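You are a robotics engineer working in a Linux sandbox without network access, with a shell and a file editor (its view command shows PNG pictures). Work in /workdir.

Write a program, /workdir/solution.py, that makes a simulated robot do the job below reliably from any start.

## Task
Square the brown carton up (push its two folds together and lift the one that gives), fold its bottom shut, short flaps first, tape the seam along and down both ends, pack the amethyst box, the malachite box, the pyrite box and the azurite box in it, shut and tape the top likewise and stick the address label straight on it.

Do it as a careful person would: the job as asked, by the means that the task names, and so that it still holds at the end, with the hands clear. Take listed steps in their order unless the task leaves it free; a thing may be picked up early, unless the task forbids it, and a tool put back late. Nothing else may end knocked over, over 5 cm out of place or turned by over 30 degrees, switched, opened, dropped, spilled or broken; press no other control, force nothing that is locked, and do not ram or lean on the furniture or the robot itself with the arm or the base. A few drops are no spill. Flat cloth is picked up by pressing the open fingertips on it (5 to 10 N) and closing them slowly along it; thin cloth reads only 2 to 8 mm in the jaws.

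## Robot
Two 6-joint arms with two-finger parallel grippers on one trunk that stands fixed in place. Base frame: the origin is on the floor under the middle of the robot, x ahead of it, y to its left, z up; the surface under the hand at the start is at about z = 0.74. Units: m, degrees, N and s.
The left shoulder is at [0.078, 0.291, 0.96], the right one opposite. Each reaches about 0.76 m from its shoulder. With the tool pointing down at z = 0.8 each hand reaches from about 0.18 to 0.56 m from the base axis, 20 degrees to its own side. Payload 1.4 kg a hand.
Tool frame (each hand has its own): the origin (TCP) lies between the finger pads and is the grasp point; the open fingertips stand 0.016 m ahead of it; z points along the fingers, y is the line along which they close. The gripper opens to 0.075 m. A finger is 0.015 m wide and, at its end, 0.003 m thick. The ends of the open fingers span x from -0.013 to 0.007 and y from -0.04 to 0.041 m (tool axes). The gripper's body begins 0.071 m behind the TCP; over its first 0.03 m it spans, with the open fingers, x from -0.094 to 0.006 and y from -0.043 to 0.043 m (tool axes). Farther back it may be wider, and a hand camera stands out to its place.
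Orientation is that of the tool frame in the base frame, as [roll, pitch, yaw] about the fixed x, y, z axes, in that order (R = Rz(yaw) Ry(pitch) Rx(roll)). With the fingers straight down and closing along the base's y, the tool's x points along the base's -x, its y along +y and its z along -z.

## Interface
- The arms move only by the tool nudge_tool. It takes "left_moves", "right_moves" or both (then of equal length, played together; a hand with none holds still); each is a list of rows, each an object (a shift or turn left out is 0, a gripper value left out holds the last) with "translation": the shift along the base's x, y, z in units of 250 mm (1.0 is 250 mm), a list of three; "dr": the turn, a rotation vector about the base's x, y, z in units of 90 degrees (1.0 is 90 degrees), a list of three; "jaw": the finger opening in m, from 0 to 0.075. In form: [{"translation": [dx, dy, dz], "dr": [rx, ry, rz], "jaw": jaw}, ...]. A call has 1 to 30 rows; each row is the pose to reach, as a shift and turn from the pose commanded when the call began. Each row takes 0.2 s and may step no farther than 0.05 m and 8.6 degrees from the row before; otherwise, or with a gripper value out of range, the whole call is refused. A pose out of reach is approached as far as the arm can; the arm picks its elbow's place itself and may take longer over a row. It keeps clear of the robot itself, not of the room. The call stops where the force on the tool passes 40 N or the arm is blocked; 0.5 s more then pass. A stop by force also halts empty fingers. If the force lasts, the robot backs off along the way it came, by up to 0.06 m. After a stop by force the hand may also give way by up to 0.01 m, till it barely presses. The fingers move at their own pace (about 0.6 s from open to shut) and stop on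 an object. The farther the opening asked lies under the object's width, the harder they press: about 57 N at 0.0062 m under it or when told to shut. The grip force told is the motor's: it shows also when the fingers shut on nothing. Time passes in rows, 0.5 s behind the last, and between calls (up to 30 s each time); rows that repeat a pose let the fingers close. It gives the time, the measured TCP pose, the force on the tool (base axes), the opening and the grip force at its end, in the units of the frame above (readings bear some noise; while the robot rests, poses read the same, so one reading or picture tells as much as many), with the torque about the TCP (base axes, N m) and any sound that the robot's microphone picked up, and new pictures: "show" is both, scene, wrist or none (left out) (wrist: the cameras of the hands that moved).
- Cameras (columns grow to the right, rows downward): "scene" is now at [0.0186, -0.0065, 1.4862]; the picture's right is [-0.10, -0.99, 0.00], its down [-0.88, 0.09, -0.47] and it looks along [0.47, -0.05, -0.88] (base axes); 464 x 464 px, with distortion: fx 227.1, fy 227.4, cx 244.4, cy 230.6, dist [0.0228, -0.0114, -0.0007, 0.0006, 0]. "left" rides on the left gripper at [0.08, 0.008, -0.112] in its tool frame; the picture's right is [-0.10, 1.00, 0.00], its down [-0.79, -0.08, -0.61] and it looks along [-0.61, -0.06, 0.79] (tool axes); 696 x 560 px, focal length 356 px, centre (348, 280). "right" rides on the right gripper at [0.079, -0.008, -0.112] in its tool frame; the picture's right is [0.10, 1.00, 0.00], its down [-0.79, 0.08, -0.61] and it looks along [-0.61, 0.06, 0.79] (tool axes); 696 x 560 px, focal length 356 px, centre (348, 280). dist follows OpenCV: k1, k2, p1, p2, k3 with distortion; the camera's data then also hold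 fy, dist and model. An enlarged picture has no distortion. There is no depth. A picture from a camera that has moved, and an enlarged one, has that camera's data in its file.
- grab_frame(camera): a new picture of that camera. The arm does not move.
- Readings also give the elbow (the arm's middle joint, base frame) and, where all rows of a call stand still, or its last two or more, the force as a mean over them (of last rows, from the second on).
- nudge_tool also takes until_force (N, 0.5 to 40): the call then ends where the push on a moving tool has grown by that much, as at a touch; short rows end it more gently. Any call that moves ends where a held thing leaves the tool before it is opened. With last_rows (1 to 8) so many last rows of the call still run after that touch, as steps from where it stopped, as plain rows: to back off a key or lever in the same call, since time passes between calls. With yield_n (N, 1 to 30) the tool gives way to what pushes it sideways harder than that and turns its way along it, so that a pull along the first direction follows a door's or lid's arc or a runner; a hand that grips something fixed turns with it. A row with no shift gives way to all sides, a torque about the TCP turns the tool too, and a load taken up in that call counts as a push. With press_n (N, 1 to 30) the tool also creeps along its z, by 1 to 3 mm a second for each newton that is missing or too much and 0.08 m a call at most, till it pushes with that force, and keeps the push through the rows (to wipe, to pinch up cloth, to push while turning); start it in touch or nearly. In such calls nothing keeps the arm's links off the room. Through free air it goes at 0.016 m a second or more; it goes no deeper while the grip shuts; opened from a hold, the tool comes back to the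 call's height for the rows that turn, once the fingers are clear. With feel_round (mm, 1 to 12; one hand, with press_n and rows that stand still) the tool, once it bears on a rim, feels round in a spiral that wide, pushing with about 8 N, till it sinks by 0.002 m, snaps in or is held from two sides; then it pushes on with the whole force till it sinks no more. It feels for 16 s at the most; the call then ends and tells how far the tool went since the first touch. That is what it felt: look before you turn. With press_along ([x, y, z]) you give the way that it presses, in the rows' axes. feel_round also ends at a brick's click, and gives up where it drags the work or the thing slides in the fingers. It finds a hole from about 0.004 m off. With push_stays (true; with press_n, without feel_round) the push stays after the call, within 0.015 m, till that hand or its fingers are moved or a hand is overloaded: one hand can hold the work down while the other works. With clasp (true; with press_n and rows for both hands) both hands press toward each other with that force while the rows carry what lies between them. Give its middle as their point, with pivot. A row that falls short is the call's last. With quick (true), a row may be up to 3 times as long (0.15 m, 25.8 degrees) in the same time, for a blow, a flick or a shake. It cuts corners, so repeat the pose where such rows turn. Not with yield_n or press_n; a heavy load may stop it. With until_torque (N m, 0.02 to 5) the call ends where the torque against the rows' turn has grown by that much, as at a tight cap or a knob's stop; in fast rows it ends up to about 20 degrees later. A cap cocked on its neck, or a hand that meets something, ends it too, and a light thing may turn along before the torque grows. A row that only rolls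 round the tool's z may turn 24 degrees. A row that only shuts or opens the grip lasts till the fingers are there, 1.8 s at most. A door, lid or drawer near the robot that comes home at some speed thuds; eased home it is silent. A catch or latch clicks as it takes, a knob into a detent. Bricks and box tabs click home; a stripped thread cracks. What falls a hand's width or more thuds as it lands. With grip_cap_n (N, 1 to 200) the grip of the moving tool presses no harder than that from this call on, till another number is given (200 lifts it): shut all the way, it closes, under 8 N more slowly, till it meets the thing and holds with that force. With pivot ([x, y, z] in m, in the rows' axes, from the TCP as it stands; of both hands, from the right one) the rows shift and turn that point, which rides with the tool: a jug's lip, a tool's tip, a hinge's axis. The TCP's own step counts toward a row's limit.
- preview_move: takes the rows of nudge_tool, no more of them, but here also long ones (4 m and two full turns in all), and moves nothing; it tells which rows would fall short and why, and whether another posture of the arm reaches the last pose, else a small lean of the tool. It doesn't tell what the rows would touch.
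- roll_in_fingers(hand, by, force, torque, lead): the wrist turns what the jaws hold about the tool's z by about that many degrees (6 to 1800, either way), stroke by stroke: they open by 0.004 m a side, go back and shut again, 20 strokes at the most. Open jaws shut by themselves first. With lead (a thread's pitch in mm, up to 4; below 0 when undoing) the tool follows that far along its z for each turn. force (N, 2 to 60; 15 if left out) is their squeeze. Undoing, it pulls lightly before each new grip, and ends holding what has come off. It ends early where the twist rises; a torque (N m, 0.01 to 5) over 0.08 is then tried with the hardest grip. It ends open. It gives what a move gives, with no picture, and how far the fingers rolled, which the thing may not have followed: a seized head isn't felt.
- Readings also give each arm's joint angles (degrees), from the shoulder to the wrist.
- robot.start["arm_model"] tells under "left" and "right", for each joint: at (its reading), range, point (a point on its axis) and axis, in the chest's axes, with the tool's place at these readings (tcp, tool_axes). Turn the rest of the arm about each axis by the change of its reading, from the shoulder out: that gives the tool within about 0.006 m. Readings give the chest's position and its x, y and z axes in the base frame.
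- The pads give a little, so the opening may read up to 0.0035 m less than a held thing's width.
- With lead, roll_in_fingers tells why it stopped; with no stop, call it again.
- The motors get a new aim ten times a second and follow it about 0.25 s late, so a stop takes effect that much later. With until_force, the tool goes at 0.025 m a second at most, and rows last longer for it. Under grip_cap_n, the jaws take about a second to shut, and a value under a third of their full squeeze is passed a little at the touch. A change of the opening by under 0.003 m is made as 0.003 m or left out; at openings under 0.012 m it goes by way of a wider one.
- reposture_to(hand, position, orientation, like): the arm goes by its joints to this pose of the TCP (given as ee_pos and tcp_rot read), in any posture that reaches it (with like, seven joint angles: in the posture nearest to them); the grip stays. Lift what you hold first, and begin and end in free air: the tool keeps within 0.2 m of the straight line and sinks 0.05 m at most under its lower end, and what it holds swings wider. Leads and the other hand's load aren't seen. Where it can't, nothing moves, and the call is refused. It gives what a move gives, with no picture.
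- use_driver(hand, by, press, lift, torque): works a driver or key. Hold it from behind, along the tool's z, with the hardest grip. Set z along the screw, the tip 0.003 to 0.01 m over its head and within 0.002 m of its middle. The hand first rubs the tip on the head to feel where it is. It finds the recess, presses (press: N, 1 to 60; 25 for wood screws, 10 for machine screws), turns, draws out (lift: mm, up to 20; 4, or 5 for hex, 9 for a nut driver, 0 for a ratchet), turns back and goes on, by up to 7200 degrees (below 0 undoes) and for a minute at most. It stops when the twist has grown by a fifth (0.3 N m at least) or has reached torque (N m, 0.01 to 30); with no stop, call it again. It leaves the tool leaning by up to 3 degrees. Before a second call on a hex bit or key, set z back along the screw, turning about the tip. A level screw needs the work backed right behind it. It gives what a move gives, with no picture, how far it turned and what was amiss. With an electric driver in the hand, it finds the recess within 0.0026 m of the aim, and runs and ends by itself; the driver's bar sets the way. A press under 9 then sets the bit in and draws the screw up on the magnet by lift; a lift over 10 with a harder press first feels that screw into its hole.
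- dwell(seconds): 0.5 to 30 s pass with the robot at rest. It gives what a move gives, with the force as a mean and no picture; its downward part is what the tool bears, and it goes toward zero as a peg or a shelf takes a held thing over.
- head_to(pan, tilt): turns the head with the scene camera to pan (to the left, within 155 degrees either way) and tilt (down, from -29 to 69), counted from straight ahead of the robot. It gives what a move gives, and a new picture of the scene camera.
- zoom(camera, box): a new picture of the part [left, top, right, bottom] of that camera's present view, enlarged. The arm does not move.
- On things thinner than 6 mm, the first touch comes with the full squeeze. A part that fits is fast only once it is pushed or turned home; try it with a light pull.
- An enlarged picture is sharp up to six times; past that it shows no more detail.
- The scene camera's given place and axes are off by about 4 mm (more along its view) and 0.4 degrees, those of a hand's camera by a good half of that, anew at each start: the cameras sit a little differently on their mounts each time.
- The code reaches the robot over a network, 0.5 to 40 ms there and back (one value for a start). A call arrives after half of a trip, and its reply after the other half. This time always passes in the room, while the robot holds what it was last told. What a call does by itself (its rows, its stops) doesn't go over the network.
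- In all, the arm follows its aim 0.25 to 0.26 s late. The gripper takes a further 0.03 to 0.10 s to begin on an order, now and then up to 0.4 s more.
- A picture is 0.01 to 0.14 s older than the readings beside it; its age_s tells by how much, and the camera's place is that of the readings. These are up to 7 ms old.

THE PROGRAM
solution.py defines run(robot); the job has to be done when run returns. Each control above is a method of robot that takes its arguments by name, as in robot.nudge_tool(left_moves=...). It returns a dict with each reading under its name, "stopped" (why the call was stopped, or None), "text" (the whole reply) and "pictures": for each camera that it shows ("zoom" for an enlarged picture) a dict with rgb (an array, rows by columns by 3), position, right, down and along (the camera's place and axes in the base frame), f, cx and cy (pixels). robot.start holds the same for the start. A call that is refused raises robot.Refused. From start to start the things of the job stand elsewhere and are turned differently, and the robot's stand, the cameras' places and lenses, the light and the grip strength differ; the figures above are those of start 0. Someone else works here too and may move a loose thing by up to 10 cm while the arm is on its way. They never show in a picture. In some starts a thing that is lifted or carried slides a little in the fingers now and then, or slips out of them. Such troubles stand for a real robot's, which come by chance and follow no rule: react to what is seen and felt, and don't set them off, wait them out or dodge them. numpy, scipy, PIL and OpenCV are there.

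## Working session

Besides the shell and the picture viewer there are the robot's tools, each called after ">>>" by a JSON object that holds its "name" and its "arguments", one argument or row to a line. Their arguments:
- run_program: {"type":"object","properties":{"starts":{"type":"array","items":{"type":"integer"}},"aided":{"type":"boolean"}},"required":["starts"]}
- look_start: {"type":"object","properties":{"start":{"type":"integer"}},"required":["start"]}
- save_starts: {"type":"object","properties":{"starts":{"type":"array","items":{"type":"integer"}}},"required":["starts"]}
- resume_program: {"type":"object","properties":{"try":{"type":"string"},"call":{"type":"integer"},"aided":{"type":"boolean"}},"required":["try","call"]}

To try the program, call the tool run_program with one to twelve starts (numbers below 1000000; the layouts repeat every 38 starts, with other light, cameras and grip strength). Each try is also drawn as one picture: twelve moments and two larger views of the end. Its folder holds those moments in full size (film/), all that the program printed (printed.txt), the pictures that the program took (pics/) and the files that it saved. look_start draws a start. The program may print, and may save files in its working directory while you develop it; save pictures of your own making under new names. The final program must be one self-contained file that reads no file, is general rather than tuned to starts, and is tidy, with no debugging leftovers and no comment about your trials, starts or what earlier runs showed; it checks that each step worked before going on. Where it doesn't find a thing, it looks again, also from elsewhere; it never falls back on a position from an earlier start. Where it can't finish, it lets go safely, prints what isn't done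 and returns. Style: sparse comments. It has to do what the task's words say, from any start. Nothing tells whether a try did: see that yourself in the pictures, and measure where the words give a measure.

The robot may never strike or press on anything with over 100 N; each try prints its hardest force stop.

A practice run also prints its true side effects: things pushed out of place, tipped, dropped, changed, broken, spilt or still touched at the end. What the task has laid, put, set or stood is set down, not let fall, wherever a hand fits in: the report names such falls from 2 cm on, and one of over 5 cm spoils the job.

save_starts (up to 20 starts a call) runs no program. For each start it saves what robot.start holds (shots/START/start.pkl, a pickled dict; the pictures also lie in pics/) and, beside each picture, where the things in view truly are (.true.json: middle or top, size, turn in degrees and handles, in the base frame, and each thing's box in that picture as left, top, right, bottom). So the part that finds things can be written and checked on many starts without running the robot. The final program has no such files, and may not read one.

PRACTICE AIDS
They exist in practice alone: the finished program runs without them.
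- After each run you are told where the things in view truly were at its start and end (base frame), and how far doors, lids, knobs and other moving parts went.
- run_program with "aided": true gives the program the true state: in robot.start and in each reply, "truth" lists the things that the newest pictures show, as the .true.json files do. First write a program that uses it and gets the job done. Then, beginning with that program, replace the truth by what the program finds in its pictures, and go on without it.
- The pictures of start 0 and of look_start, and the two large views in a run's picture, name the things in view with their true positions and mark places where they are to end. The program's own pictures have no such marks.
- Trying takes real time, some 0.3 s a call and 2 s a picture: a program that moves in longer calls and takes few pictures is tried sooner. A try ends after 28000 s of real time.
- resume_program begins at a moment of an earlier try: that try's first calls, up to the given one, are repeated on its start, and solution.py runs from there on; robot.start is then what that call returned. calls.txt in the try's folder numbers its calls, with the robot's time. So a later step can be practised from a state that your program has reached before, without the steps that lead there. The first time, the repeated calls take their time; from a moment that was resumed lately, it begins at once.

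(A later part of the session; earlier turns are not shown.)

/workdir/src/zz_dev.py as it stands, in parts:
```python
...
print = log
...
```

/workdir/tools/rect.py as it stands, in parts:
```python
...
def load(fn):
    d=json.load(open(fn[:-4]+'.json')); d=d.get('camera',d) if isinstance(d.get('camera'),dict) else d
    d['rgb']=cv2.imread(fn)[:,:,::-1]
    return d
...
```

```bash
cd /workdir && cat src/i_tape.py src/j_label.py; cat tools/build.py tools/ed.py tools/logs.sh tools/ck.py tools/vis.py tools/show.py
```

```text
# -------------------------------------------------------------------- tape

GUN_WEIGHT, GUN_BALANCE = UP * 4.5, vec(0.02, -0.005, -0.003)
GUN_BALLS = np.array([(*(ROLL + heading(a) * 0.028), 0.028) for a in range(0, 360, 60)]
                     + [(0.105, -0.025, 0, 0.028), (0.135, -0.04, 0, 0.028), (0.14, -0.005, 0, 0.028)]
                     + [(x, -0.017, 0, 0.015) for x in (-0.14, -0.11)])


@dataclass(frozen=True, eq=False)
class GunGrip:
    """Where the right hand holds the handle, and its axes, in those of the gun."""
    at: np.ndarray
    axes: np.ndarray

    def pose(self, bot, origin, G, jaw=None, push=None):
        """Without a push the table bears the gun."""
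        P, R = origin + G @ self.at, G @ self.axes
        if push is None:
            return {'right': bot.pose('right', P, R, jaw, np.zeros(3))}
        torque = np.cross(G @ (ROLLER - self.at), push) + np.cross(G @ (GUN_BALANCE - self.at), GUN_WEIGHT)
        return {'right': bot.pose('right', P, R, jaw, np.zeros(3), push + GUN_WEIGHT, torque)}

    def over(self, bot, gun, up=0.0, jaw=None, held=False):
        return self.pose(bot, gun.place(UP * (GUN_Z + up)), rot(UP, gun.yaw), jaw, np.zeros(3) if held else None)

    def reach(self, bot, gun):
        return min(room('right', self.over(bot, gun, up, held=held)['right']) for up, held in ((0, False), (0.06, False), (0.05, True)))

    def in_hand(self, point):
        return (point - self.at) @ self.axes


# The wrist can bring the gun to the carton only with the second grip, and it takes that only on a gun that points well to the left.
CARRYING = [GunGrip(vec(-0.07, -0.017, 0), down(0, lean)) for lean in (20, 8, 32, -4)]
WORKING = GunGrip(vec(-0.055, -0.017, 0), down(0, 12) @ rot(UP, 180))


def take_gun(job, grip):
    bot = job.bot
    for _ in range(3):
        job.travel(grip.over(bot, job.gun, 0.06, 0.06))
        bot.settle('right')
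        seen, score = fit(job.look_from('right'), job.gun, 0.022, 10, 0.012)
        print('   gun', round(score, 2), mm(seen.centre - job.gun.centre), round(seen.yaw - job.gun.yaw))
        if score > 0.4:
            break
        job.look_round()
    else:
        raise Trouble('the tape gun does not stay put')
    bot.go(grip.over(bot, seen, 0.025))
    bot.settle('right')
    bot.go(grip.over(bot, seen), step=0.012)
    if abs(bot.grip('right', 0, rows=6, grip_cap_n=200) - 0.021) > 0.005:
        bot.grip('right', 0.06)
        raise Trouble('the tape gun is not in the fingers')
    job.gun, job.gun_grip = None, grip
    bot.load['right'] = (np.column_stack([grip.in_hand(GUN_BALLS[:, :3]), GUN_BALLS[:, 3]]),)
    bot.go(grip.over(bot, seen, 0.005, held=True), grip.over(bot, seen, 0.03, held=True), step=0.015)


def put_gun(job, there):
    bot, grip = job.bot, job.gun_grip
    job.travel(grip.over(bot, there, 0.03, held=True), pace=0.03)
    bot.go(grip.over(bot, there, 0.002, held=True), grip.over(bot, there), step=0.008)
    bot.load['right'] = ()
    job.gun, job.gun_grip = there, None
    bot.grip('right', 0.06)
    bot.go(grip.over(bot, there, 0.06), step=0.02)


def move_gun(job, there):
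    take_gun(job, max(CARRYING, key=lambda grip: min(grip.reach(job.bot, job.gun), grip.reach(job.bot, there), 10)))
    put_gun(job, there)


def gun_stand(job):
    """Where the gun lies between its uses."""
    def cost(gun):
        return (max(0, 12 - WORKING.reach(job.bot, gun)) + max(0, 12 - CARRYING[0].reach(job.bot, gun)) + 0.02 * gun.yaw
                + 200 * max(0, 0.26 - distance(job.spot, gun)) + 300 * max(0, job.table_from + 0.06 - gun.centre[0])
                + 10 * apart(gun.centre, job.gun_home.centre))
    return min((Gun(vec(x, y, 0), yaw) for x in np.arange(0.38, 0.57, 0.03) for y in np.arange(-0.53, -0.35, 0.03)
                for yaw in (42, 50, 60)), key=cost)


def rolling(bot, carton, right, up, push=np.zeros(3), off=np.zeros(3)):
    """The gun head down, its roller at this place in the plane of the seam."""
    G = rot(carton.ahead, 5) @ np.column_stack([-UP, carton.right, -carton.ahead])
    return WORKING.pose(bot, carton.at(right, 0, up) + off - G @ ROLLER, G, push=push)


def holding(bot, carton, up, jaw, force):
    """The left hand with a finger on each long flap."""
    return {'left': bot.pose('left', carton.at(-0.01, 0, up), down(carton.yaw - 90, 40), jaw, vec(-0.003, 0, 0.015), force)}


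def stroke(job):
    """Rolls up the right end wall and along the seam past its middle."""
    bot = job.bot
    wall, top = LENGTH / 2 + 0.0025 + ROLLER_RADIUS, CARD + ROLLER_RADIUS
    job.travel(rolling(bot, job.carton, 0.21, 0.05), pace=0.03)
    job.see_carton()
    bot.go(rolling(bot, job.carton, 0.165, -0.042))
    end = bot.point('right', WORKING.in_hand(ROLLER + UP * 0.025))
    seen = find_roller(job.look(end, 0.2), end)
    if seen is None:
        raise Trouble('the roller of the tape gun is not to be seen')
    bias = end - seen + job.carton.ahead * (0, 0, 0.009, -0.009)[job.attempt % 4]
    print('   roller', mm(bias))

    job.travel(holding(bot, job.carton, 0.08, 0.075, np.zeros(3)))
    bot.settle('left')
    bot.go(*[holding(bot, job.carton, up, jaw, -UP * force) for up, jaw, force in
             ((0.04, 0.075, 0), (0.034, 0.062, 6), (0.024, 0.048, 11), (0.012, 0.038, 13), (0.002, 0.036, 17))], step=0.008, hold=1)
    job.see_carton(flaps=SHUT)
    carton, lag = job.carton, np.zeros(3)

    def miss(right, up):
        return carton.at(right, 0, up) + bias - bot.point('right', WORKING.in_hand(ROLLER))

    def gun(right, up, inward=0.0, downward=0.0):
        return rolling(bot, carton, right, up, -carton.right * inward - UP * downward, bias + lag)

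    def both(right, up, inward=0.0, downward=0.0):
        return {**gun(right, up, inward, downward), **holding(bot, carton, 0.002, 0.036, carton.right * inward - UP * 17)}

    def bring(right, up):
        for _ in range(3):
            bot.go(both(right, up), step=0.015)
            if np.linalg.norm(miss(right, up)) < 0.005:
                break
            lag[:] = np.clip(lag + miss(right, up), -0.03, 0.03)
        lag[:] = carton.ahead * (lag @ carton.ahead)
    bring(wall + 0.015, -0.046)
    bot.go(both(wall, -0.046), both(wall, -0.046, 6.5), step=0.008, hold=1)
    bot.go(both(wall, 0, 6.5), step=0.005, hold=1)
    bot.go(both(wall + 0.004, 0), both(wall, top + 0.024), step=0.01)
    bring(0.095, top + 0.014)
    bot.go(both(0.095, top), both(0.095, top, 0, 7), step=0.008, hold=1)
    if miss(0.095, top)[2] > 0.022:
        raise Trouble('the roller slid off the end')
    bot.go(both(0.03, top, 1, 7.5), step=0.006)
    bot.go(holding(bot, carton, 0.004, 0.036, -UP * 8), holding(bot, carton, 0.01, 0.036, np.zeros(3)),
           holding(bot, carton, 0.04, 0.036, np.zeros(3)), step=0.015)
    job.park('left')
    bot.go(gun(-0.045, top, 0, 7.5), step=0.006)
    bot.go(gun(-0.04, top), gun(-0.02, top + 0.04), step=0.012)
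    bot.go(gun(0.2, 0.06))


def end_is_taped(job):
    bot, carton = job.bot, job.carton
    job.travel({'right': bot.pose('right', carton.at(0.115, 0, 0.045), down(carton.yaw + 90, 25), 0.075)})
    bot.settle('right')
    close = job.look_from('right')
    job.park()
    pic = job.see_carton()
    return taped_depth(close, job.carton) > 0.04 and seam_is_taped(pic, job.carton, np.arange(-0.01, 0.096, 0.015))


def tape_end(job):
    stand = gun_stand(job)
    straighten(job)
    job.park('left')
    if job.gun.differs(stand, 0.04, 20) or WORKING.reach(job.bot, job.gun) < 3:
        move_gun(job, stand)
    take_gun(job, WORKING)
    stroke(job)
    put_gun(job, stand)
    if not end_is_taped(job):
        raise Trouble('the tape did not take')


def return_gun(job):
    job.gun = job.find('tape gun', find_gun, job.gun, 0.4)
    if job.gun.differs(job.gun_home, 0.02, 10):
        move_gun(job, job.gun_home)
        job.park()
        job.gun = job.find('tape gun', find_gun, job.gun, 0.4)
    if job.gun.differs(job.gun_home, 0.03, 18):
        raise Trouble('the tape gun is not back in its place')


# ------------------------------------------------------------------- label

def pinching(bot, P, yaw, jaw=None):
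    """The left hand slanting down to P with one finger over the other."""
    return {'left': bot.pose('left', P, frame(heading(yaw) * cos(30) - UP * sin(30), -UP), jaw, vec(-0.003, 0, 0.016))}


def take_label(job):
    bot = job.bot

    def at(label, inward, up=0.0, jaw=None):
        return pinching(bot, label.place((inward - LABEL[0] / 2, 0, LABEL_Z + up)), label.yaw, jaw)
    job.park()
    for _ in range(3):
        job.label = job.find('label', find_label, job.label, 0.35)
        job.travel(at(job.label, -0.035, 0.03, 0.03))
        bot.go(at(job.label, -0.025, 0.005))
        bot.settle('left')
        seen, score = fit(job.look_from('left'), job.label, 0.018, 10, 0.014)
        print('   label', round(score, 2), mm(seen.centre - job.label.centre), round(seen.yaw - job.label.yaw))
        if score > 0.5:
            break
        job.park()
    else:
        raise Trouble('the label does not stay put')
    bot.go(at(seen, -0.012))
    bot.settle('left')
    bot.go(at(seen, 0.016), step=0.008)
    bot.grip('left', 0, rows=6, grip_cap_n=200)
    bot.go(*[at(seen, inward, up) for inward, up in ((0, 0.005), (-0.02, 0.01), (-0.05, 0.02), (-0.09, 0.045), (-0.11, 0.09))], step=0.01)
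    job.look(level(job.label.centre, LABEL_Z), 0.4)


def stick_label(job):
    """Lays it along the seam, on the front wall's side; the right hand presses it on before the left lets go."""
    bot = job.bot
    ahead = 0.021 * job.carton.front

    def lay(carton, right, up, jaw=None):
        return pinching(bot, carton.at(right - 0.043, ahead, up + 0.002), carton.yaw - 90, jaw)

    def press(right, aside, up, force):
        return {'right': bot.pose('right', job.carton.at(right, ahead + aside, up + 0.002), down(job.carton.yaw, 10, 25), 0, force=-UP * force)}
    straighten(job)
    take_label(job)
    job.travel(lay(job.carton, 0.02, 0.09), pace=0.025)
    bot.settle('left')
    seen, score = fit(job.look_from('left'), job.carton, 0.02, 10, 0.014)
    print('   lay', round(score, 2), mm(seen.centre - job.carton.centre), round(seen.yaw - job.carton.yaw))
    job.look(job.carton.at(), 0.35)
    if score < 0.3:
        job.see_carton()
        seen = job.carton
    bot.go(*[lay(seen, right, up) for right, up in ((0.022, 0.07), (0.012, 0.05), (0.004, 0.03), (0, 0.012), (0, 0.006))], step=0.008)
    job.labelled = True
    job.travel(press(0.035, 0, 0.04, 0))
    bot.go(press(0.035, 0, 0.004, 0), press(0.035, 0, 0, 5), step=0.012)
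    bot.go(lay(seen, 0, 0.008, 0.01), hold=3)
    bot.go(lay(seen, -0.04, 0.012), step=0.006)
    bot.go(lay(seen, -0.08, 0.06))
    job.park('left')
    for right, aside in ((0.035, 0), (0, 0), (-0.04, 0)):
        if right != 0.035:
            bot.go(press(right, aside, 0.02, 0), press(right, aside, 0, 0), press(right, aside, 0, 5), step=0.015)
        bot.go(press(right, aside, 0, 0), press(right, aside, 0.02, 0), step=0.015)
    job.park()
    pic = job.see_carton()
    label = find_label([pic], job.carton.hinge + 0.003)
    print('   stuck', label and (mm(label.centre - job.carton.centre), round(label.yaw - job.carton.yaw)))
#!/usr/bin/env python3
# build.py            final program;   build.py dev [python lines...]   with the dev hooks
import sys,glob
parts=[f for f in sorted(glob.glob('/workdir/src/*.py')) if len(sys.argv)>1 or 'zz_' not in f]
s=''.join(open(f).read() for f in parts)+''.join(a+'\n' for a in sys.argv[2:])
compile(s,'solution.py','exec')
open('/workdir/solution.py','w').write(s)
print('built',len(s.splitlines()),'lines')
def sub(p,a,b,new):
    p='/workdir/src/'+p+'.py'; s=open(p).read(); i=s.index(a); j=s.index(b,i+1) if b else len(s); open(p,'w').write(s[:i]+new+s[j:])
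def rep(p,a,b):
    p='/workdir/src/'+p+'.py'; s=open(p).read(); assert s.count(a)==1,(p,a,s.count(a)); open(p,'w').write(s.replace(a,b))
#!/bin/bash
# logs.sh [run number] : logs of the newest run (env W width, G grep -v pattern)
cd /workdir/runs; n=${1:-$(ls | tail -1 | cut -d_ -f1)}
for d in ${n}_*; do echo "##### $d"; grep -v "${G:-^XXX}" $d/log.txt | cut -c1-${W:-150}; tail -5 $d/printed.txt 2>/dev/null | grep -v '^$' | cut -c1-200; done
#!/usr/bin/env python3
# ck.py RUN : call numbers at which the steps begin
import sys,re
d='/workdir/runs/'+sys.argv[1]; calls=[(int(l.split()[0]),float(l.split()[1])) for l in open(d+'/calls.txt') if l[:1].isdigit()]
out=[]
for l in open(d+'/log.txt'):
    m=re.match(r'== (\d+) (\w+) t=([\d.]+)',l)
    if m and float(m[3])>0: t=float(m[3]); out.append(f"{m[1]} {m[2]}:{max((c for c in calls if abs(c[1]-t)<=min(abs(k[1]-t) for k in calls)+1e-6),key=lambda c:c[0])[0]}")
print(' | '.join(out),'| last',calls[-1])
import glob,pickle,time,sys,json
exec(''.join(open(f).read() for f in sorted(glob.glob('/workdir/src/[a-x]*.py'))))
np.set_printoptions(precision=4,suppress=True,linewidth=200)
def draw(pic,things,k=1.0,pitch=0.006):
    im=cv2.resize(np.clip(pic.rgb,0,255).astype('u1'),None,fx=k,fy=k,interpolation=cv2.INTER_CUBIC)
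    for t in things:
        if t is None: continue
        for u,v in pic.pixel(t.place(outline(pic,t,pitch)[0])): cv2.circle(im,(int(((u+.5)*k-.5)*8),int(((v+.5)*k-.5)*8)),5,(0,255,255),-1,cv2.LINE_AA,3)
    return im
def sheet(ims,cols,w=None,fn='/tmp/m.png'):
    h0,w0=ims[0].shape[:2]; w=w or w0; ims=[cv2.resize(i,(w,w*h0//w0),interpolation=cv2.INTER_AREA) for i in ims]
    while len(ims)%cols: ims.append(ims[0]*0)
    cv2.imwrite(fn,np.vstack([np.hstack(ims[i:i+cols]) for i in range(0,len(ims),cols)])[:,:,::-1])
# show.py RUN pattern [indices...] : saved looks with the believed things drawn in
import sys
exec(open('/workdir/tools/vis.py').read())
def thaw(o): return globals()[o[1]](**o[2]) if o else None
def looks(run,pat=''):
    out=[]
    for f in sorted(glob.glob(f'/workdir/runs/{run}/looks/*.pkl')):
        d=pickle.load(open(f,'rb'))
        if pat in d['kind']+' '+d['who']: d['pic']=Picture(d['data'],d['shade']); d['things']={k:thaw(v) for k,v in d['things'].items()}; d['f']=f[-15:-4]; out.append(d)
    return out
if __name__=='__main__' and len(sys.argv)>1:
    ls=looks(sys.argv[1],sys.argv[2]); print(len(ls)); ls=[ls[int(i)] for i in sys.argv[3:]] or ls
    print([(d['f'],d['who'][:14]) for d in ls])
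    ims=[cv2.resize(draw(d['pic'],[] if os.environ.get('P') else d['things'].values()),(560,500)) for d in ls] if (os:=__import__('os')) else 0
    sheet(ims,min(3,len(ims)),int(os.environ.get('W',460)))
```

```bash
cd /workdir && cat src/d_eye.py
```

```text
# ------------------------------------------------------------------ vision

SAG = 0.012


class Picture:
    """An undistorted picture; shade holds balls (middles, radii) that may hide things in it."""

    def __init__(self, data, shade=None):
        self.eye = vec(*data['position'])
        self.axes = np.array([data['right'], data['down'], data['along']], float)
        self.f, self.cx, self.cy = data['f'], data['cx'], data['cy']
        self.rgb = data['rgb'].astype(np.float32)
        self.shade = shade
        self.slopes = {}
        log = np.log(cv2.GaussianBlur(self.rgb, (0, 0), 0.8) + 4)
        red, yellow, light = log[..., 0] - log[..., 1], log[..., 1] - log[..., 2], log[..., 1]
        wood = (red > 0.04) & (red < 0.4) & (yellow > 0.17) & (yellow < 0.62) & (light > 3.8)
        wood = wood if wood.mean() > 0.02 else light > 0
        # Wood and card set the white balance: grey things come out at 0, 0.
        self.red = red - np.median(red[wood]) + 0.19
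        self.yellow = yellow - np.median(yellow[wood]) + 0.35
        self.light = light - np.median(light[wood])

    def pixel(self, P):
        d = (np.asarray(P) - self.eye) @ self.axes.T
        z = np.maximum(d[..., 2], 1e-3)
        return np.stack([self.cx + self.f * d[..., 0] / z, self.cy + self.f * d[..., 1] / z], axis=-1)

    def point(self, pixels, z):
        pixels = np.asarray(pixels, float)
        u, v = (pixels[..., 0] - self.cx) / self.f, (pixels[..., 1] - self.cy) / self.f
        ray = np.stack([u, v, np.ones_like(u)], axis=-1) @ self.axes
        return self.eye + ray * ((z - self.eye[2]) / np.minimum(ray[..., 2], -1e-3))[..., None]

    def scale(self, P):
        return self.f / max((np.asarray(P) - self.eye) @ self.axes[2], 0.05)

    def sample(self, image, P):
        uv = self.pixel(P).astype(np.float32)
        flat = uv.reshape(-1, uv.shape[-2], 2)
        out = np.concatenate([cv2.remap(image, flat[i:i + 30000], None, cv2.INTER_LINEAR) for i in range(0, len(flat), 30000)])
        return out.reshape(uv.shape[:-1] + image.shape[2:])

    def shows(self, P, parts=()):
        """Which points are inside the picture and hidden neither by the arms nor by these cuboids."""
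        uv = self.pixel(P)
        seen = (uv > 3).all(axis=1) & (uv < np.array(self.rgb.shape[1::-1]) - 4).all(axis=1)
        sight = self.eye - P
        if self.shade is not None:
            middles, radii = self.shade
            d = middles[None] - P[:, None]
            t = np.clip(np.einsum('nmk,nk->nm', d, sight) / (sight ** 2).sum(axis=1)[:, None], 0, 1)
            seen &= (np.linalg.norm(d - t[..., None] * sight[:, None], axis=2) > radii).all(axis=1)
        for centre, half, R in parts:
            start, way, half = (P - centre) @ R, sight @ R + 1e-12, np.maximum(half - 0.0004, 1e-5)
            t0, t1 = (-half - start) / way, (half - start) / way
            seen &= np.maximum(np.minimum(t0, t1).max(axis=1), 0) >= np.maximum(t0, t1).min(axis=1)
        return seen

    def edges(self, blur):
        """The colour structure tensor, scaled so that a step of any width reads as its height."""
        blur = round(max(blur, 0.7) * 2) / 2
        if blur not in self.slopes:
            tones = np.dstack([self.light, 0.8 * self.yellow, 2.5 * (self.red - 0.45 * self.yellow)]).astype(np.float32)
            tones = cv2.GaussianBlur(tones, (0, 0), blur) * np.float32(2.5 * np.hypot(blur, 1.1))
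            gy, gx = np.gradient(tones, axis=(0, 1))
            self.slopes[blur] = np.dstack([(gx * gx).sum(axis=2), (gx * gy).sum(axis=2), (gy * gy).sum(axis=2)])
        return self.slopes[blur]

    def mask(self, colour):
        r, y, light = self.red, self.yellow, self.light
        return {'amethyst': lambda: (y < -0.16) & (r > 0.06),
                'azurite': lambda: (y < -0.2) & (r < -0.08) & (r < -0.25 * y - 0.16),
                'malachite': lambda: (r < -0.18) & (y > 0.06),
                'pyrite': lambda: (y > 0.52) & (r < 0.3 * y),
                'red': lambda: (r > 0.5) & (y < 0.4 * r),
                'white': lambda: (np.hypot(r, y) < 0.15) & (light > -0.15)}[colour]()


def blobs(mask, least):
    contours = cv2.findContours(mask.astype(np.uint8), cv2.RETR_EXTERNAL, cv2.CHAIN_APPROX_NONE)[0]
    return [c[:, 0] for c in contours if len(c) >= least]


def footprint(pic, outline, z):
    """Middle, yaw, length and width of the least rectangle round an outline that lies at this height."""
    (x, y), (a, b), yaw = cv2.minAreaRect(pic.point(outline, z)[:, :2].astype(np.float32) * 1000)
    return vec(x, y, 0) / 1000, wrap(yaw + 90 * (b > a), 180), max(a, b) / 1000, min(a, b) / 1000


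def cuboid_edges(centre, half, R):
    corners = centre + (CORNERS * half) @ R.T
    return [(corners[i], corners[j]) for i, j in itertools.combinations(range(8), 2)
            if np.abs(CORNERS[i] - CORNERS[j]).sum() == 2 and np.linalg.norm(corners[i] - corners[j]) > 0.006]


def dots(lines, pitch):
    """Points along the lines, and the direction at each."""
    points, ways = [], []
    for p, q in lines:
        n = max(1, round(np.linalg.norm(q - p) / pitch))
        points.append(p + np.outer((np.arange(n) + 0.5) / n, q - p))
        ways.append(np.tile(unit(q - p), (n, 1)))
    return np.vstack(points), np.vstack(ways)


def outline(pic, thing, pitch, chosen=slice(None)):
    """Dots on those edges of a thing that the picture can show, in the thing's own axes."""
    parts = thing.parts()
    points, ways = dots([e for part in parts[chosen] for e in cuboid_edges(*part)] + thing.marks(), pitch)
    seen = pic.shows(thing.place(points), [(thing.place(c), half, rot(UP, thing.yaw) @ R) for c, half, R in parts])
    return points[seen], ways[seen]


def evidence(pic, P, ways, blur, shifts):
    """For each shift, how well (0 to 1) the picture has edges along the ways at the points."""
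    along = pic.pixel(P + ways * 0.002) - pic.pixel(P)
    tx, ty = (along / np.linalg.norm(along, axis=1, keepdims=True)).T
    J = pic.sample(pic.edges(blur * pic.scale(P.mean(axis=0))), P[None] + shifts[:, None])
    across = J[..., 0] * ty * ty - 2 * J[..., 1] * tx * ty + J[..., 2] * tx * tx
    step = np.sqrt(np.maximum(across - 2 * (J[..., 0] + J[..., 2] - across), 0))
    return (step / (step + 0.1)).mean(axis=1)


def fit(pic, thing, reach=0.012, swing=6.0, rise=0.0):
    """Shifts and turns a thing till its edges match the picture; gives it with its score."""
    size = max(np.linalg.norm(half[:2]) for _, half, _ in thing.bulk())
    score = 0.0
    for step in (size / 30, size / 80, size / 250):
        points, ways = outline(pic, thing, size / 12)
        if len(points) < 12:
            return thing, 0.0
        turn = np.degrees(step / size) * 1.3
        line, lift, yaws = (np.arange(-np.ceil(a / b), np.ceil(a / b) + 0.5) * b
                            for a, b in ((reach, step), (rise, step * 2), (swing, turn)))
        shifts = np.stack(np.meshgrid(line, line, lift), axis=-1).reshape(-1, 3)
        scores = np.array([evidence(pic, thing.centre + points @ rot(UP, thing.yaw + a).T,
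                                    ways @ rot(UP, thing.yaw + a).T, step * 0.7, shifts) for a in yaws])
        i, j = np.unravel_index(scores.argmax(), scores.shape)
        thing, score = replace(thing, centre=thing.centre + shifts[j], yaw=thing.yaw + yaws[i]), scores[i, j]
        reach, swing, rise = step * 1.2, turn * 1.2, rise and step * 2
    return thing, score


def best_fit(tries, least):
    thing, score = max(tries, key=lambda t: t[1], default=(None, 0))
    return thing if score >= least else None


def on_table(P):
    return 0.12 < P[0] < 0.8 and -0.8 < P[1] < 0.62


def find_flat(pics):
    """The flat carton, by the two dark slots between its upper flaps."""
    tries = []
    for pic in pics:
        size = int(0.011 * pic.scale((0.4, -0.15, TABLE))) | 1
        dark = cv2.morphologyEx(pic.light, cv2.MORPH_BLACKHAT, np.ones((size, size), np.uint8))
        for slot in blobs((dark > 0.3) & (pic.yellow > 0.15), 30):
            middle, yaw, length, width = footprint(pic, slot, TABLE + 0.011)
            if 0.04 < length < 0.085 and width < 0.012 and on_table(middle):
                for end, turned in itertools.product((1, -1), (False, True)):
                    centre = middle - rot(UP, yaw) @ vec(0.082 * end, -0.035 if turned else 0.035, 0)
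                    tries.append(fit(pic, Carton(centre, yaw, 'flat', turned), 0.012, 4))
    return best_fit(tries, 0.4)


def shows_box(pic, name, box, blocks=()):
    """Whether the lid has its colour there, as far as it can be seen."""
    lid = box.place(dots(rectangle(0.028, 0.019, TABLE + BOX[2]), 0.008)[0])
    seen = lid[pic.shows(lid, blocks)]
    return len(seen) <= 8 or pic.sample(cv2.dilate(pic.mask(name).astype(np.float32), np.ones((7, 7))), seen).mean() > 0.6


def find_box(pics, name):
    tries = []
    for pic in pics:
        lid = cv2.morphologyEx(pic.mask(name).astype(np.uint8), cv2.MORPH_CLOSE, np.ones((5, 5), np.uint8))
        for blob in blobs(lid, 60):
            middle, yaw, length, width = footprint(pic, blob, TABLE + BOX[2] - 0.004)
            if 0.045 < length < 0.095 and 0.03 < width < 0.075 and on_table(middle):
                tries += [fit(pic, Box(middle, yaw + a), 0.009, 14) for a in ((0, 90) if length < width * 1.15 else (0,))]
    return best_fit(tries, 0.45)


def find_label(pics, z=LABEL_Z):
    tries = []
    for pic in pics:
        size = int(0.018 * pic.scale((0.55, 0.15, LABEL_Z))) | 1
        kernel = cv2.getStructuringElement(cv2.MORPH_ELLIPSE, (size, size))
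        paper = np.zeros(pic.light.shape, np.uint8)
        cv2.fillPoly(paper, blobs(pic.mask('white'), 60), 1)
        for blob in blobs(cv2.morphologyEx(paper, cv2.MORPH_OPEN, kernel), 60):
            middle, yaw, length, width = footprint(pic, blob, z)
            if abs(length - LABEL[0]) < 0.02 and abs(width - LABEL[1]) < 0.03 and on_table(middle):
                tries.append(fit(pic, Label(level(middle, z - LABEL_Z), yaw), 0.012, 6))
    return best_fit(tries, 0.5)


def find_gun(pics):
    """The tape gun, by its red hub and its red handle."""
    tries = []
    for pic in pics:
        reds = blobs(cv2.morphologyEx(pic.mask('red').astype(np.uint8), cv2.MORPH_OPEN, np.ones((7, 7), np.uint8)), 60)
        hubs = [f[0] for f in (footprint(pic, r, 0.795) for r in reds) if 0.055 < f[3] and f[2] < 0.09]
        handles = [f[0] for f in (footprint(pic, r, GUN_Z) for r in reds) if 0.1 < f[2] < 0.17 and f[3] < 0.06]
        for hub, handle in itertools.product(hubs, handles):
            if abs(apart(hub, handle) - apart(ROLL, HANDLE)) < 0.025:
                yaw = yaw_of(hub - handle) - yaw_of(ROLL - HANDLE)
                tries.append(fit(pic, Gun(hub - rot(UP, yaw) @ ROLL, yaw), 0.006, 5))
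    return best_fit(tries, 0.3)


def find_tip(pic, P, R):
    """The tip of the dark, closed fingers that are thought to end at P."""
    size = int(0.003 * pic.scale(P)) | 1
    grey = (pic.light < -0.1) & (np.abs(pic.yellow) < 0.19) & (np.abs(pic.red) < 0.12)
    dark = cv2.morphologyEx(grey.astype(np.uint8), cv2.MORPH_OPEN, np.ones((size, size), np.uint8))
    way = unit(pic.pixel(P + R[:, 2] * 0.01) - pic.pixel(P))
    fingers = max(blobs(dark, 60), default=None,
                  key=lambda blob: cv2.pointPolygonTest(blob, tuple(pic.pixel(P - R[:, 2] * 0.06).astype(np.float32)), True))
    if fingers is None:
        return None
    fingers = fingers[np.linalg.norm(fingers - pic.pixel(P), axis=1) < 0.04 * pic.scale(P)]
    end = fingers[fingers @ way > np.max(fingers @ way, initial=-1e9) - 0.003 * pic.scale(P)]
    seen = pic.point(end.mean(axis=0), P[2] - SAG) if len(end) else None
    return seen if seen is not None and apart(seen, P) < 0.03 else None


def find_roller(pic, P):
    """The black end of the gun's roller, which is thought to be at P."""
    size = int(0.004 * pic.scale(P)) | 1
    black = cv2.morphologyEx((pic.light < -1.1).astype(np.uint8), cv2.MORPH_OPEN, np.ones((size, size), np.uint8))
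    spots = [pic.point(cv2.minEnclosingCircle(blob)[0], P[2]) for blob in blobs(black, 12)
             if cv2.minEnclosingCircle(blob)[1] < 0.018 * pic.scale(P)]
    seen = min(spots, key=lambda spot: apart(spot, P), default=None)
    return seen if seen is not None and apart(seen, P) < 0.04 else None


def fit_flaps(pic, carton, which=(NEAR, FAR, RIGHT, LEFT)):
    """Finds the angles of the upper flaps, one after the other."""
    for k in which:
        def score(angle):
            trial = replace(carton, flaps=carton.flaps[:k] + (angle,) + carton.flaps[k + 1:])
            points, ways = outline(pic, trial, 0.008, slice(3 * k + 1, 3 * k + 2))
            if len(points) < 5:
                return 0
            match = evidence(pic, trial.place(points), ways @ rot(UP, trial.yaw).T, 0.001, np.zeros((1, 3)))[0]
            return (match - 0.2) * np.sqrt(len(points))
        angle = max(np.arange(-12, 93 if k in (NEAR, FAR) else 118, 2.0), key=score)
        carton = replace(carton, flaps=carton.flaps[:k] + (angle,) + carton.flaps[k + 1:])
    return carton


def fit_rim(pic, carton):
    """Shifts and turns the open carton till the corrugated edges of its flaps match a close picture."""
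    fine = np.abs(pic.light - cv2.GaussianBlur(pic.light, (0, 0), 3))
    rough = cv2.GaussianBlur(fine / (fine + 0.15), (0, 0), 2.5)
    points = dots(rectangle(WIDTH / 2, LENGTH / 2, carton.hinge + FLAP - 0.002), 0.008)[0]
    points = points[pic.shows(carton.place(points))]
    if len(points) < 25:
        return carton, 0.0
    for step, count in ((0.003, 7), (0.001, 3)):
        line, yaws = np.arange(-count, count + 1) * step, carton.yaw + np.arange(-4, 5) * step * 600
        shifts = np.stack(np.meshgrid(line, line, np.arange(-3, 4) * step * 1.5), axis=-1).reshape(-1, 3)
        scores = np.array([pic.sample(rough, carton.centre + points @ rot(UP, a).T + shifts[:, None]).mean(axis=1) for a in yaws])
        i, j = np.unravel_index(scores.argmax(), scores.shape)
        carton = replace(carton, centre=carton.centre + shifts[j], yaw=yaws[i])
    return carton, scores[i, j]


def seam_is_taped(pic, carton, places):
    """Whether the seam is more orange than the card beside it at all these places."""
    def tone(right, lines):
        return np.median(pic.sample(pic.red + pic.yellow, np.array([carton.at(right, ahead, 0.002) for ahead in lines])))
    print('   seam', *[round(float(tone(right, np.linspace(-0.012, 0.012, 8)) - tone(right, (-0.05, -0.04, 0.04, 0.05))), 2) for right in places])
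    return all(tone(right, np.linspace(-0.012, 0.012, 8)) > tone(right, (-0.05, -0.04, 0.04, 0.05)) + 0.12 for right in places)


def taped_depth(pic, carton):
    """How far the tape runs down the right end wall, counted from where the picture shows its upper edge."""
    depths, lines = np.arange(-0.03, 0.1, 0.002), np.arange(-0.06, 0.061, 0.004)
    wall = np.array([[carton.at(LENGTH / 2 + 0.002, ahead, -depth) for ahead in lines] for depth in depths])
    tone, light = pic.sample(pic.red + pic.yellow, wall), pic.sample(pic.light, wall)
    middle = max(range(9, 22), key=lambda i: tone[15:45, i - 5:i + 6].sum())
    beside = [middle - 9, middle - 8, middle + 8, middle + 9]
    edge = 2 + np.abs(light[3:29, beside] - light[1:27, beside]).sum(axis=1).argmax()
    taped = np.median(tone[:, middle - 3:middle + 4], axis=1) > np.median(tone[edge + 4:edge + 25, beside]) + 0.15
    print('   wall', round(lines[middle], 3), round(depths[edge], 3), ''.join('#' if t else '.' for t in taped[edge:]))
    return 0.002 * (4 + np.argmin(np.r_[taped[edge + 4:], False]))


def fit_carton(pic, guess, wide):
    carton, score = fit(pic, guess, 0.11 if wide else 0.025, 45 if wide else 12)
    if guess.stance != 'upright' and guess.flaps[NEAR] < 30:
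        for skews, reach, swing in ((np.arange(-24, 25, 8), 0.008, 8), (np.arange(-3, 4, 3), 0.003, 2)):
            carton, score = max((fit(pic, replace(carton, skew=carton.skew + a), reach, swing) for a in skews), key=lambda t: t[1])
    return replace(carton, yaw=wrap(carton.yaw, 180)), score
```

```bash
cd /workdir && W=170 tools/logs.sh 087 | head -120; ls runs/087_start1; tail -30 runs/087_start1/moves.txt | cut -c1-170
```

```text
##### 087_start1
== 0 survey t=0.0
  cam [5 2] flat [456 -143] 7 False spot [370 -80] edge 0.25 gun [517 -538] 3
== 1 calibrate t=6.0
  offsets [5 -13 0] [5 2 0]
== 2 square_up t=14.8
  154 see square_up<DO ly[400 -104] y3 s0 sc0.56 err  y-88 t0 W? B?/-0/?/0 T?/?/?/?
== 3 stand_up t=153.7
  163 see hover<raise_up<stand_up<DO ly[400 -105] y3 s0 sc0.55 err[2 2] C[403 -105 814] y-88 t0 W92 B0/-0/0/0 T0/?/?/0
  187 see recognise<raise_up<stand_u bo[386 -68] y-3 s-3 sc0.53 err[4 -0] C[386 -66 859] y-94 t90 W88 B0/-0/1/1 T0/?/?/-0
  192 see hover<take_by_ends<straigh bo[389 -67] y-3 s-3 sc0.47 err[3 0] C[390 -66 859] y-94 t90 W88 B0/-0/1/1 T0/0/?/?
  200 see straighten<stand_up<DO bo[373 -80] y-1 s3 sc0.50 err[3 1] C[374 -79 859] y-91 t90 W93 B0/-0/1/1 T0/0/?/?
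== 4 lay_down t=200.3
  202 see hover<take_by_ends<lay_dow bo[373 -80] y-1 s3 sc0.50 err[3 1] C[374 -79 859] y-91 t90 W93 B0/-0/1/1 T0/0/?/?
   tip -39 57 C[374 -78 859] y-92 t90 W93 B0/-0/1/? T0/0/1/?
  220 see recognise<lay_down<DO ly[390 -79] y0 s3 sc0.58 err[2 2] C[392 -80 814] y-90 t180 W92 B0/-0/1/? T0/0/1/?
== 5 <lambda> t=219.8
  228 see hover<raise_up<DO ly[388 -80] y0 s3 sc0.55 err[2 1] C[391 -80 814] y-90 t180 W92 B?/-0/1/? T0/0/2/0
  253 see recognise<raise_up<DO bo[400 -84] y-3 s8 sc0.33 err[-97 -4] C[502 -78 814] y-86 t180 W92 B?/0/1/? T0/0/-1/1
  253 see recognise<raise_up<DO bo[443 -82] y13 s-8 sc0.38 err[-55 -2] C[502 -78 814] y-86 t180 W92 B?/0/1/? T0/0/-1/1
  253 see recognise<raise_up<DO ly[499 -78] y4 s0 sc0.60 err[2 2] C[502 -78 814] y-86 t180 W92 B?/0/1/? T0/0/-1/1
  TROUBLE the carton does not stand
FAILED Trouble('the carton does not stand')
C[502 -78 814] y-86 t180 W92 B?/0/1/? T0/0/-1/1
##### 087_start12
== 0 survey t=0.0
  cam [0 -2] flat [373 -172] 21 False spot [370 -110] edge 0.2 gun [517 -420] 35
== 1 calibrate t=5.4
  offsets [3 -1 0] [-0 3 0]
== 2 square_up t=15.3
  167 see square_up<DO ly[340 -124] y5 s-3 sc0.63 err[-2 -3] C[343 -124 814] y-85 t0 W? B?/-0/0/0 T?/0/?/?
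== 3 stand_up t=167.0
  176 see hover<raise_up<stand_up<DO ly[341 -123] y5 s-3 sc0.63 err[-2 -2] C[343 -124 814] y-85 t0 W92 B0/-0/0/0 T0/?/?/0
  TROUBLE a move ended early: left hand out of reach, approached as far as the arm can
FAILED Trouble('a move ended early: left hand out of reach, approached as far as the arm can')
C[343 -124 814] y-85 t0 W92 B0/-0/0/0 T0/?/?/0
##### 087_start25
== 0 survey t=0.0
  cam [-15 1] flat [395 -156] 0 False spot [370 -70] edge 0.22 gun [429 -457] 11
== 1 calibrate t=6.2
  offsets [-14 3 0] [-15 6 0]
== 2 square_up t=13.3
   !! reach slide_flat<come_to_folds<push_open<square_up<DO right -1 [ -0.  21. 141.  16.  71.   3.]
   !! reach slide_flat<come_to_folds<push_open<square_up<DO right -5 [ -0.  18. 144.  12.  69.   3.]
  122 see square_up<DO ly[360 -112] y-10 s-3 sc0.57 err[-0 -2] C[346 -108 814] y-100 t0 W? B?/0/0/0 T?/-0/?/0
== 3 stand_up t=121.7
  129 see hover<raise_up<stand_up<DO ly[360 -112] y-10 s-3 sc0.57 err[-0 -2] C[346 -108 814] y-100 t0 W92 B0/0/0/0 T0/?/?/0
  TROUBLE a move ended early: left hand out of reach, approached as far as the arm can
FAILED Trouble('a move ended early: left hand out of reach, approached as far as the arm can')
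C[346 -108 814] y-100 t0 W92 B0/0/0/0 T0/?/?/0
##### 087_start7
== 0 survey t=0.0
  cam [1 5] flat [460 -143] 14 True spot [350 -140] edge 0.28 gun [479 -500] 35
== 1 calibrate t=5.2
  offsets [2 -3 0] [-4 11 0]
== 2 square_up t=14.4
  TROUBLE a move ended early: right hand out of reach, approached as far as the arm can
  217 see square_up<DO ly[361 -149] y-1 s-3 sc0.52 err[-1 -5] C[363 -138 814] y89 t0 W92 B0/?/?/? T0/?/0/0
== 3 stand_up t=216.8
  TROUBLE a move ended early: left hand out of reach, approached as far as the arm can
FAILED Trouble('a move ended early: left hand out of reach, approached as far as the arm can')
C[363 -138 814] y89 t0 W92 B0/?/?/0 T0/0/0/0
calls.txt
ck_00.pkl
ck_01.pkl
ck_02.pkl
ck_03.pkl
ck_04.pkl
ck_05.pkl
film
film.png
log.txt
looks
moves.txt
pics
printed.txt
solution.py
194 take_by_ends<straighten<stand_ l[395 65 860] e[1 -0 1] w0 r[392 -200 861] e[2 -1 3] w0  C[390 -66 859] y-94 t90 W88 B0/-0/1/1 T0/0/?/? 
195 settle<take_by_ends<straighten r[390 -199 858] e[-0 0 -0] w0  C[390 -66 859] y-94 t90 W88 B0/-0/1/1 T0/0/?/? 
197 take_by_ends<straighten<stand_ l[393 43 859] e[0 10 -7] w0 r[392 -176 858] e[1 -8 -5] w0  C[391 -66 859] y-94 t90 W92 B0/-0/1/1 T0/0/?/? 
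198 straighten<stand_up<DO l[371 29 859] e[2 10 -8] w0 r[379 -189 857] e[3 -7 -6] w0  C[375 -79 859] y-91 t90 W93 B0/-0/1/1 T0/0/?/? 
199 let_go<straighten<stand_up<DO l[369 56 855] e[1 -1 -4] w0 r[376 -216 855] e[-2 1 -3] w0  C[374 -79 859] y-91 t90 W93 B0/-0/1/? T0/0/1/? 
200 let_go<straighten<stand_up<DO l[367 66 883] e[-1 -1 -6] w0 r[375 -226 882] e[-3 1 -6] w0  C[374 -79 859] y-91 t90 W93 B0/-0/1/1 T0/0/?/? 
202 travel<travel<hover<take_by_en l[350 56 892] e[0 -1 -2] w0 r[346 -217 892] e[-1 -0 -2] w0  C[374 -79 859] y-91 t90 W93 B0/-0/1/1 T0/0/?/? 
204 take_by_ends<lay_down<DO l[350 51 865] e[1 -1 1] w0 r[346 -211 864] e[-0 1 -0] w0  C[374 -79 859] y-91 t90 W93 B0/-0/1/? T0/0/1/? 
206 take_by_ends<lay_down<DO l[349 28 866] e[1 11 -10] w0 r[345 -189 863] e[2 -8 -5] w0  C[374 -78 859] y-92 t90 W93 B0/-0/1/? T0/0/1/? 
210 lay_down<DO l[297 30 907] e[-2 9 -7] w0 r[296 -190 904] e[-2 -8 -8] w0  C[297 -80 882] y-89 t148 W92 B0/-0/1/? T0/0/1/? 
211 lay_down<DO l[298 28 896] e[-2 7 -4] w0 r[297 -190 893] e[-1 -8 -6] w0  C[300 -81 871] y-89 t153 W92 B0/-0/1/? T0/0/1/? 
212 lay_down<DO l[328 30 886] e[-3 8 -7] w0 r[329 -190 884] e[-1 -8 -8] w0  C[332 -80 862] y-89 t153 W92 B0/-0/1/? T0/0/1/? 
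214 lay_down<DO l[363 30 867] e[-2 10 -6] w0 r[364 -190 865] e[-1 -10 -8] w0  C[371 -80 844] y-89 t164 W92 B0/-0/1/? T0/0/1/? 
216 lay_down<DO l[400 33 856] e[-2 13 -6] w0 r[401 -190 854] e[-1 -11 -7] w0  C[409 -80 833] y-89 t170 W92 B0/-0/1/? T0/0/1/? 
217 lay_down<DO l[378 30 833] e[0 10 -8] w0 r[377 -191 833] e[-0 -11 -7] w0  C[392 -80 814] y-90 t180 W93 B0/-0/1/? T0/0/1/? 
219 let_go<lay_down<DO l[376 55 832] e[-1 -2 -4] w0 r[375 -215 836] e[-1 2 -1] w0  C[392 -80 814] y-90 t180 W92 B0/-0/1/? T0/0/1/? 
220 let_go<lay_down<DO l[375 65 862] e[-1 -2 -5] w0 r[373 -225 861] e[-3 2 -6] w0  C[392 -80 814] y-90 t180 W92 B0/-0/1/? T0/0/1/? 
228 travel<travel<hover<raise_up<D l[241 -91 896] e[1 -1 0] w50  C[391 -80 814] y-90 t180 W92 B?/-0/1/? T0/0/2/0 
228 travel<travel<hover<raise_up<D l[241 -91 896] e[1 -1 0] w50  C[391 -80 814] y-90 t180 W92 B?/-0/1/? T0/0/2/0 
229 raise_up<DO l[252 -94 894] e[-2 -2 5] w50  C[400 -82 814] y-89 t180 W92 B?/-0/1/? T0/0/2/0 
230 settle<raise_up<DO l[253 -95 892] e[-0 -3 3] w50  C[401 -82 814] y-89 t180 W92 B?/-0/1/? T0/0/4/0 
231 raise_up<DO l[294 -93 893] e[0 -2 4] w50  C[440 -80 814] y-89 t180 W92 B?/-0/1/? T0/0/4/0 
232 settle<raise_up<DO l[294 -93 893] e[1 -2 3] w50  C[440 -80 814] y-89 t180 W92 B?/-0/1/? T0/0/4/0 
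237 grip<raise_up<DO l[297 -99 911] e[4 -8 21] w6  C[438 -83 814] y-89 t179 W95 B?/-0/1/? T0/0/3/1 
241 raise_up<DO l[329 -85 959] e[1 5 -15] w5  C[450 -75 834] y-90 t170 W89 B?/-0/1/? T0/0/-2/1 
242 grip<raise_up<DO l[331 -87 965] e[3 3 -9] w4  C[451 -76 836] y-91 t169 W89 B?/-0/1/? T0/0/-5/1 
248 raise_up<DO l[448 -108 1022] e[14 -17 49] w6  C[486 -88 868] y-91 t136 W99 B?/0/1/? T0/0/-0/1 
250 raise_up<DO l[456 -114 1016] e[15 -23 64] w6  C[493 -92 869] y-91 t132 W103 B?/0/1/? T0/0/8/1 
252 raise_up<DO l[447 -102 977] e[6 -12 27] w31  C[506 -82 850] y-93 t154 W104 B?/0/1/? T0/0/-8/1 
253 raise_up<DO l[441 -86 996] e[0 3 -8] w30  C[502 -78 814] y-86 t180 W92 B?/0/1/? T0/0/-1/1 
```

```bash
cd /workdir && grep -n -i "reach" runs/087_start7/calls.txt | cut -c1-600 | head; grep -n -i "reach" runs/087_start12/calls.txt | cut -c1-900 | head -3; tail -3 runs/087_start12/moves.txt; ls exp | head -80
```

```text
175 travel<travel<hover<raise_up<s l[192 -147 900] e[-0 -0 5] w50  C[343 -124 814] y-85 t0 W92 B0/-0/0/0 T0/?/?/0 
176 settle<hover<raise_up<stand_up l[192 -147 894] e[0 -0 -1] w50  C[343 -124 814] y-85 t0 W92 B0/-0/0/0 T0/?/?/0 
178 raise_up<stand_up<DO l[192 -147 894] e[0 0 0] w50  C[343 -124 814] y-85 t0 W92 B0/-0/0/0 T0/?/?/0 
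cl1.py
cl2.py
fl1.py
fl2.py
fl3.py
fl4.py
fl5.py
fl6.py
fl7.py
fold.py
fr.py
gr1.py
gr2.py
gr3.py
gr4.py
gr5.py
gun0.py
gun1.py
gun2.py
gun3.py
hf1.py
hk1.py
hk2.py
lb1.py
lb2.py
op0.py
op1.py
op2.py
op3.py
shape.py
sq1.py
sq2.py
sq3.py
sq4.py
st0.py
st1.py
st2.py
survey.py
tp0.py
tp1.py
tp2.py
tp3.py
tp4.py
tp5.py
yw0.py
yw1.py
```

```bash
cd /workdir && grep "raise_up<stand" runs/087_start1/moves.txt | cut -c1-150; ls runs/087_start1/film; cat runs/087_start1/printed.txt | tail -12 | cut -c1-250; python3 - <<'E'
import json,glob
t=json.load(open(glob.glob('shots/1/pics/*scene.true.json')[0]))
for x in (t if isinstance(t,list) else t.get('things',t)): 
    if x['name'] in('brown carton',): print(x)
E
```

```text
163 settle<hover<raise_up<stand_up l[250 -122 896] e[-1 -0 1] w50  C[403 -105 814] y-88 t0 W92 B0/-0/0/0 T0/?/?/0 
164 raise_up<stand_up<DO l[262 -123 894] e[-4 -2 5] w50  C[406 -107 814] y-88 t0 W90 B0/-0/0/2 T0/?/?/0 
165 settle<raise_up<stand_up<DO l[265 -123 893] e[-1 -2 4] w50  C[407 -107 814] y-88 t0 W90 B0/-0/0/3 T0/?/?/0 
166 raise_up<stand_up<DO l[306 -122 895] e[0 -3 6] w50  C[428 -107 814] y-88 t0 W88 B0/-0/0/3 T0/?/?/0 
167 settle<raise_up<stand_up<DO l[306 -122 895] e[0 -3 5] w50  C[428 -107 814] y-88 t0 W88 B0/-0/0/3 T0/?/?/0 
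171 grip<raise_up<stand_up<DO l[311 -125 910] e[5 -6 20] w15  C[429 -109 814] y-88 t0 W87 B0/-0/1/0 T?/-0/?/0 
175 raise_up<stand_up<DO l[342 -107 975] e[5 3 0] w3  C[429 -96 839] y-90 t17 W89 B0/-0/1/-11 T0/?/?/0 
177 grip<raise_up<stand_up<DO l[342 -107 975] e[6 2 1] w3  C[429 -96 839] y-90 t17 W89 B0/-0/1/-12 T0/?/?/0 
182 raise_up<stand_up<DO l[472 -101 1014] e[36 -9 42] w3  C[448 -84 873] y-92 t64 W89 B0/-0/1/-12 T0/?/?/0 
184 raise_up<stand_up<DO l[491 -103 1008] e[49 -12 56] w3  C[460 -85 871] y-92 t70 W88 B0/-0/1/-9 T0/?/?/0 
186 raise_up<stand_up<DO l[454 -82 946] e[13 8 -3] w30  C[386 -66 859] y-94 t90 W88 B0/-0/1/1 T0/?/?/-0 
187 raise_up<stand_up<DO l[447 -81 991] e[6 9 -12] w30  C[386 -66 859] y-94 t90 W88 B0/-0/1/1 T0/?/?/-0 
00_0s.png
01_27s.png
02_38s.png
03_60s.png
04_84s.png
05_103s.png
06_122s.png
07_136s.png
08_171s.png
09_203s.png
10_227s.png
11_260s.png
{'name': 'brown carton', 'centre': [0.452, -0.073, 0.742], 'size': [0.21, 0.096, 0.004], 'yaw': -83.0, 'tilt': 0, 'foot_top_z': [0.74, 0.743]}
```

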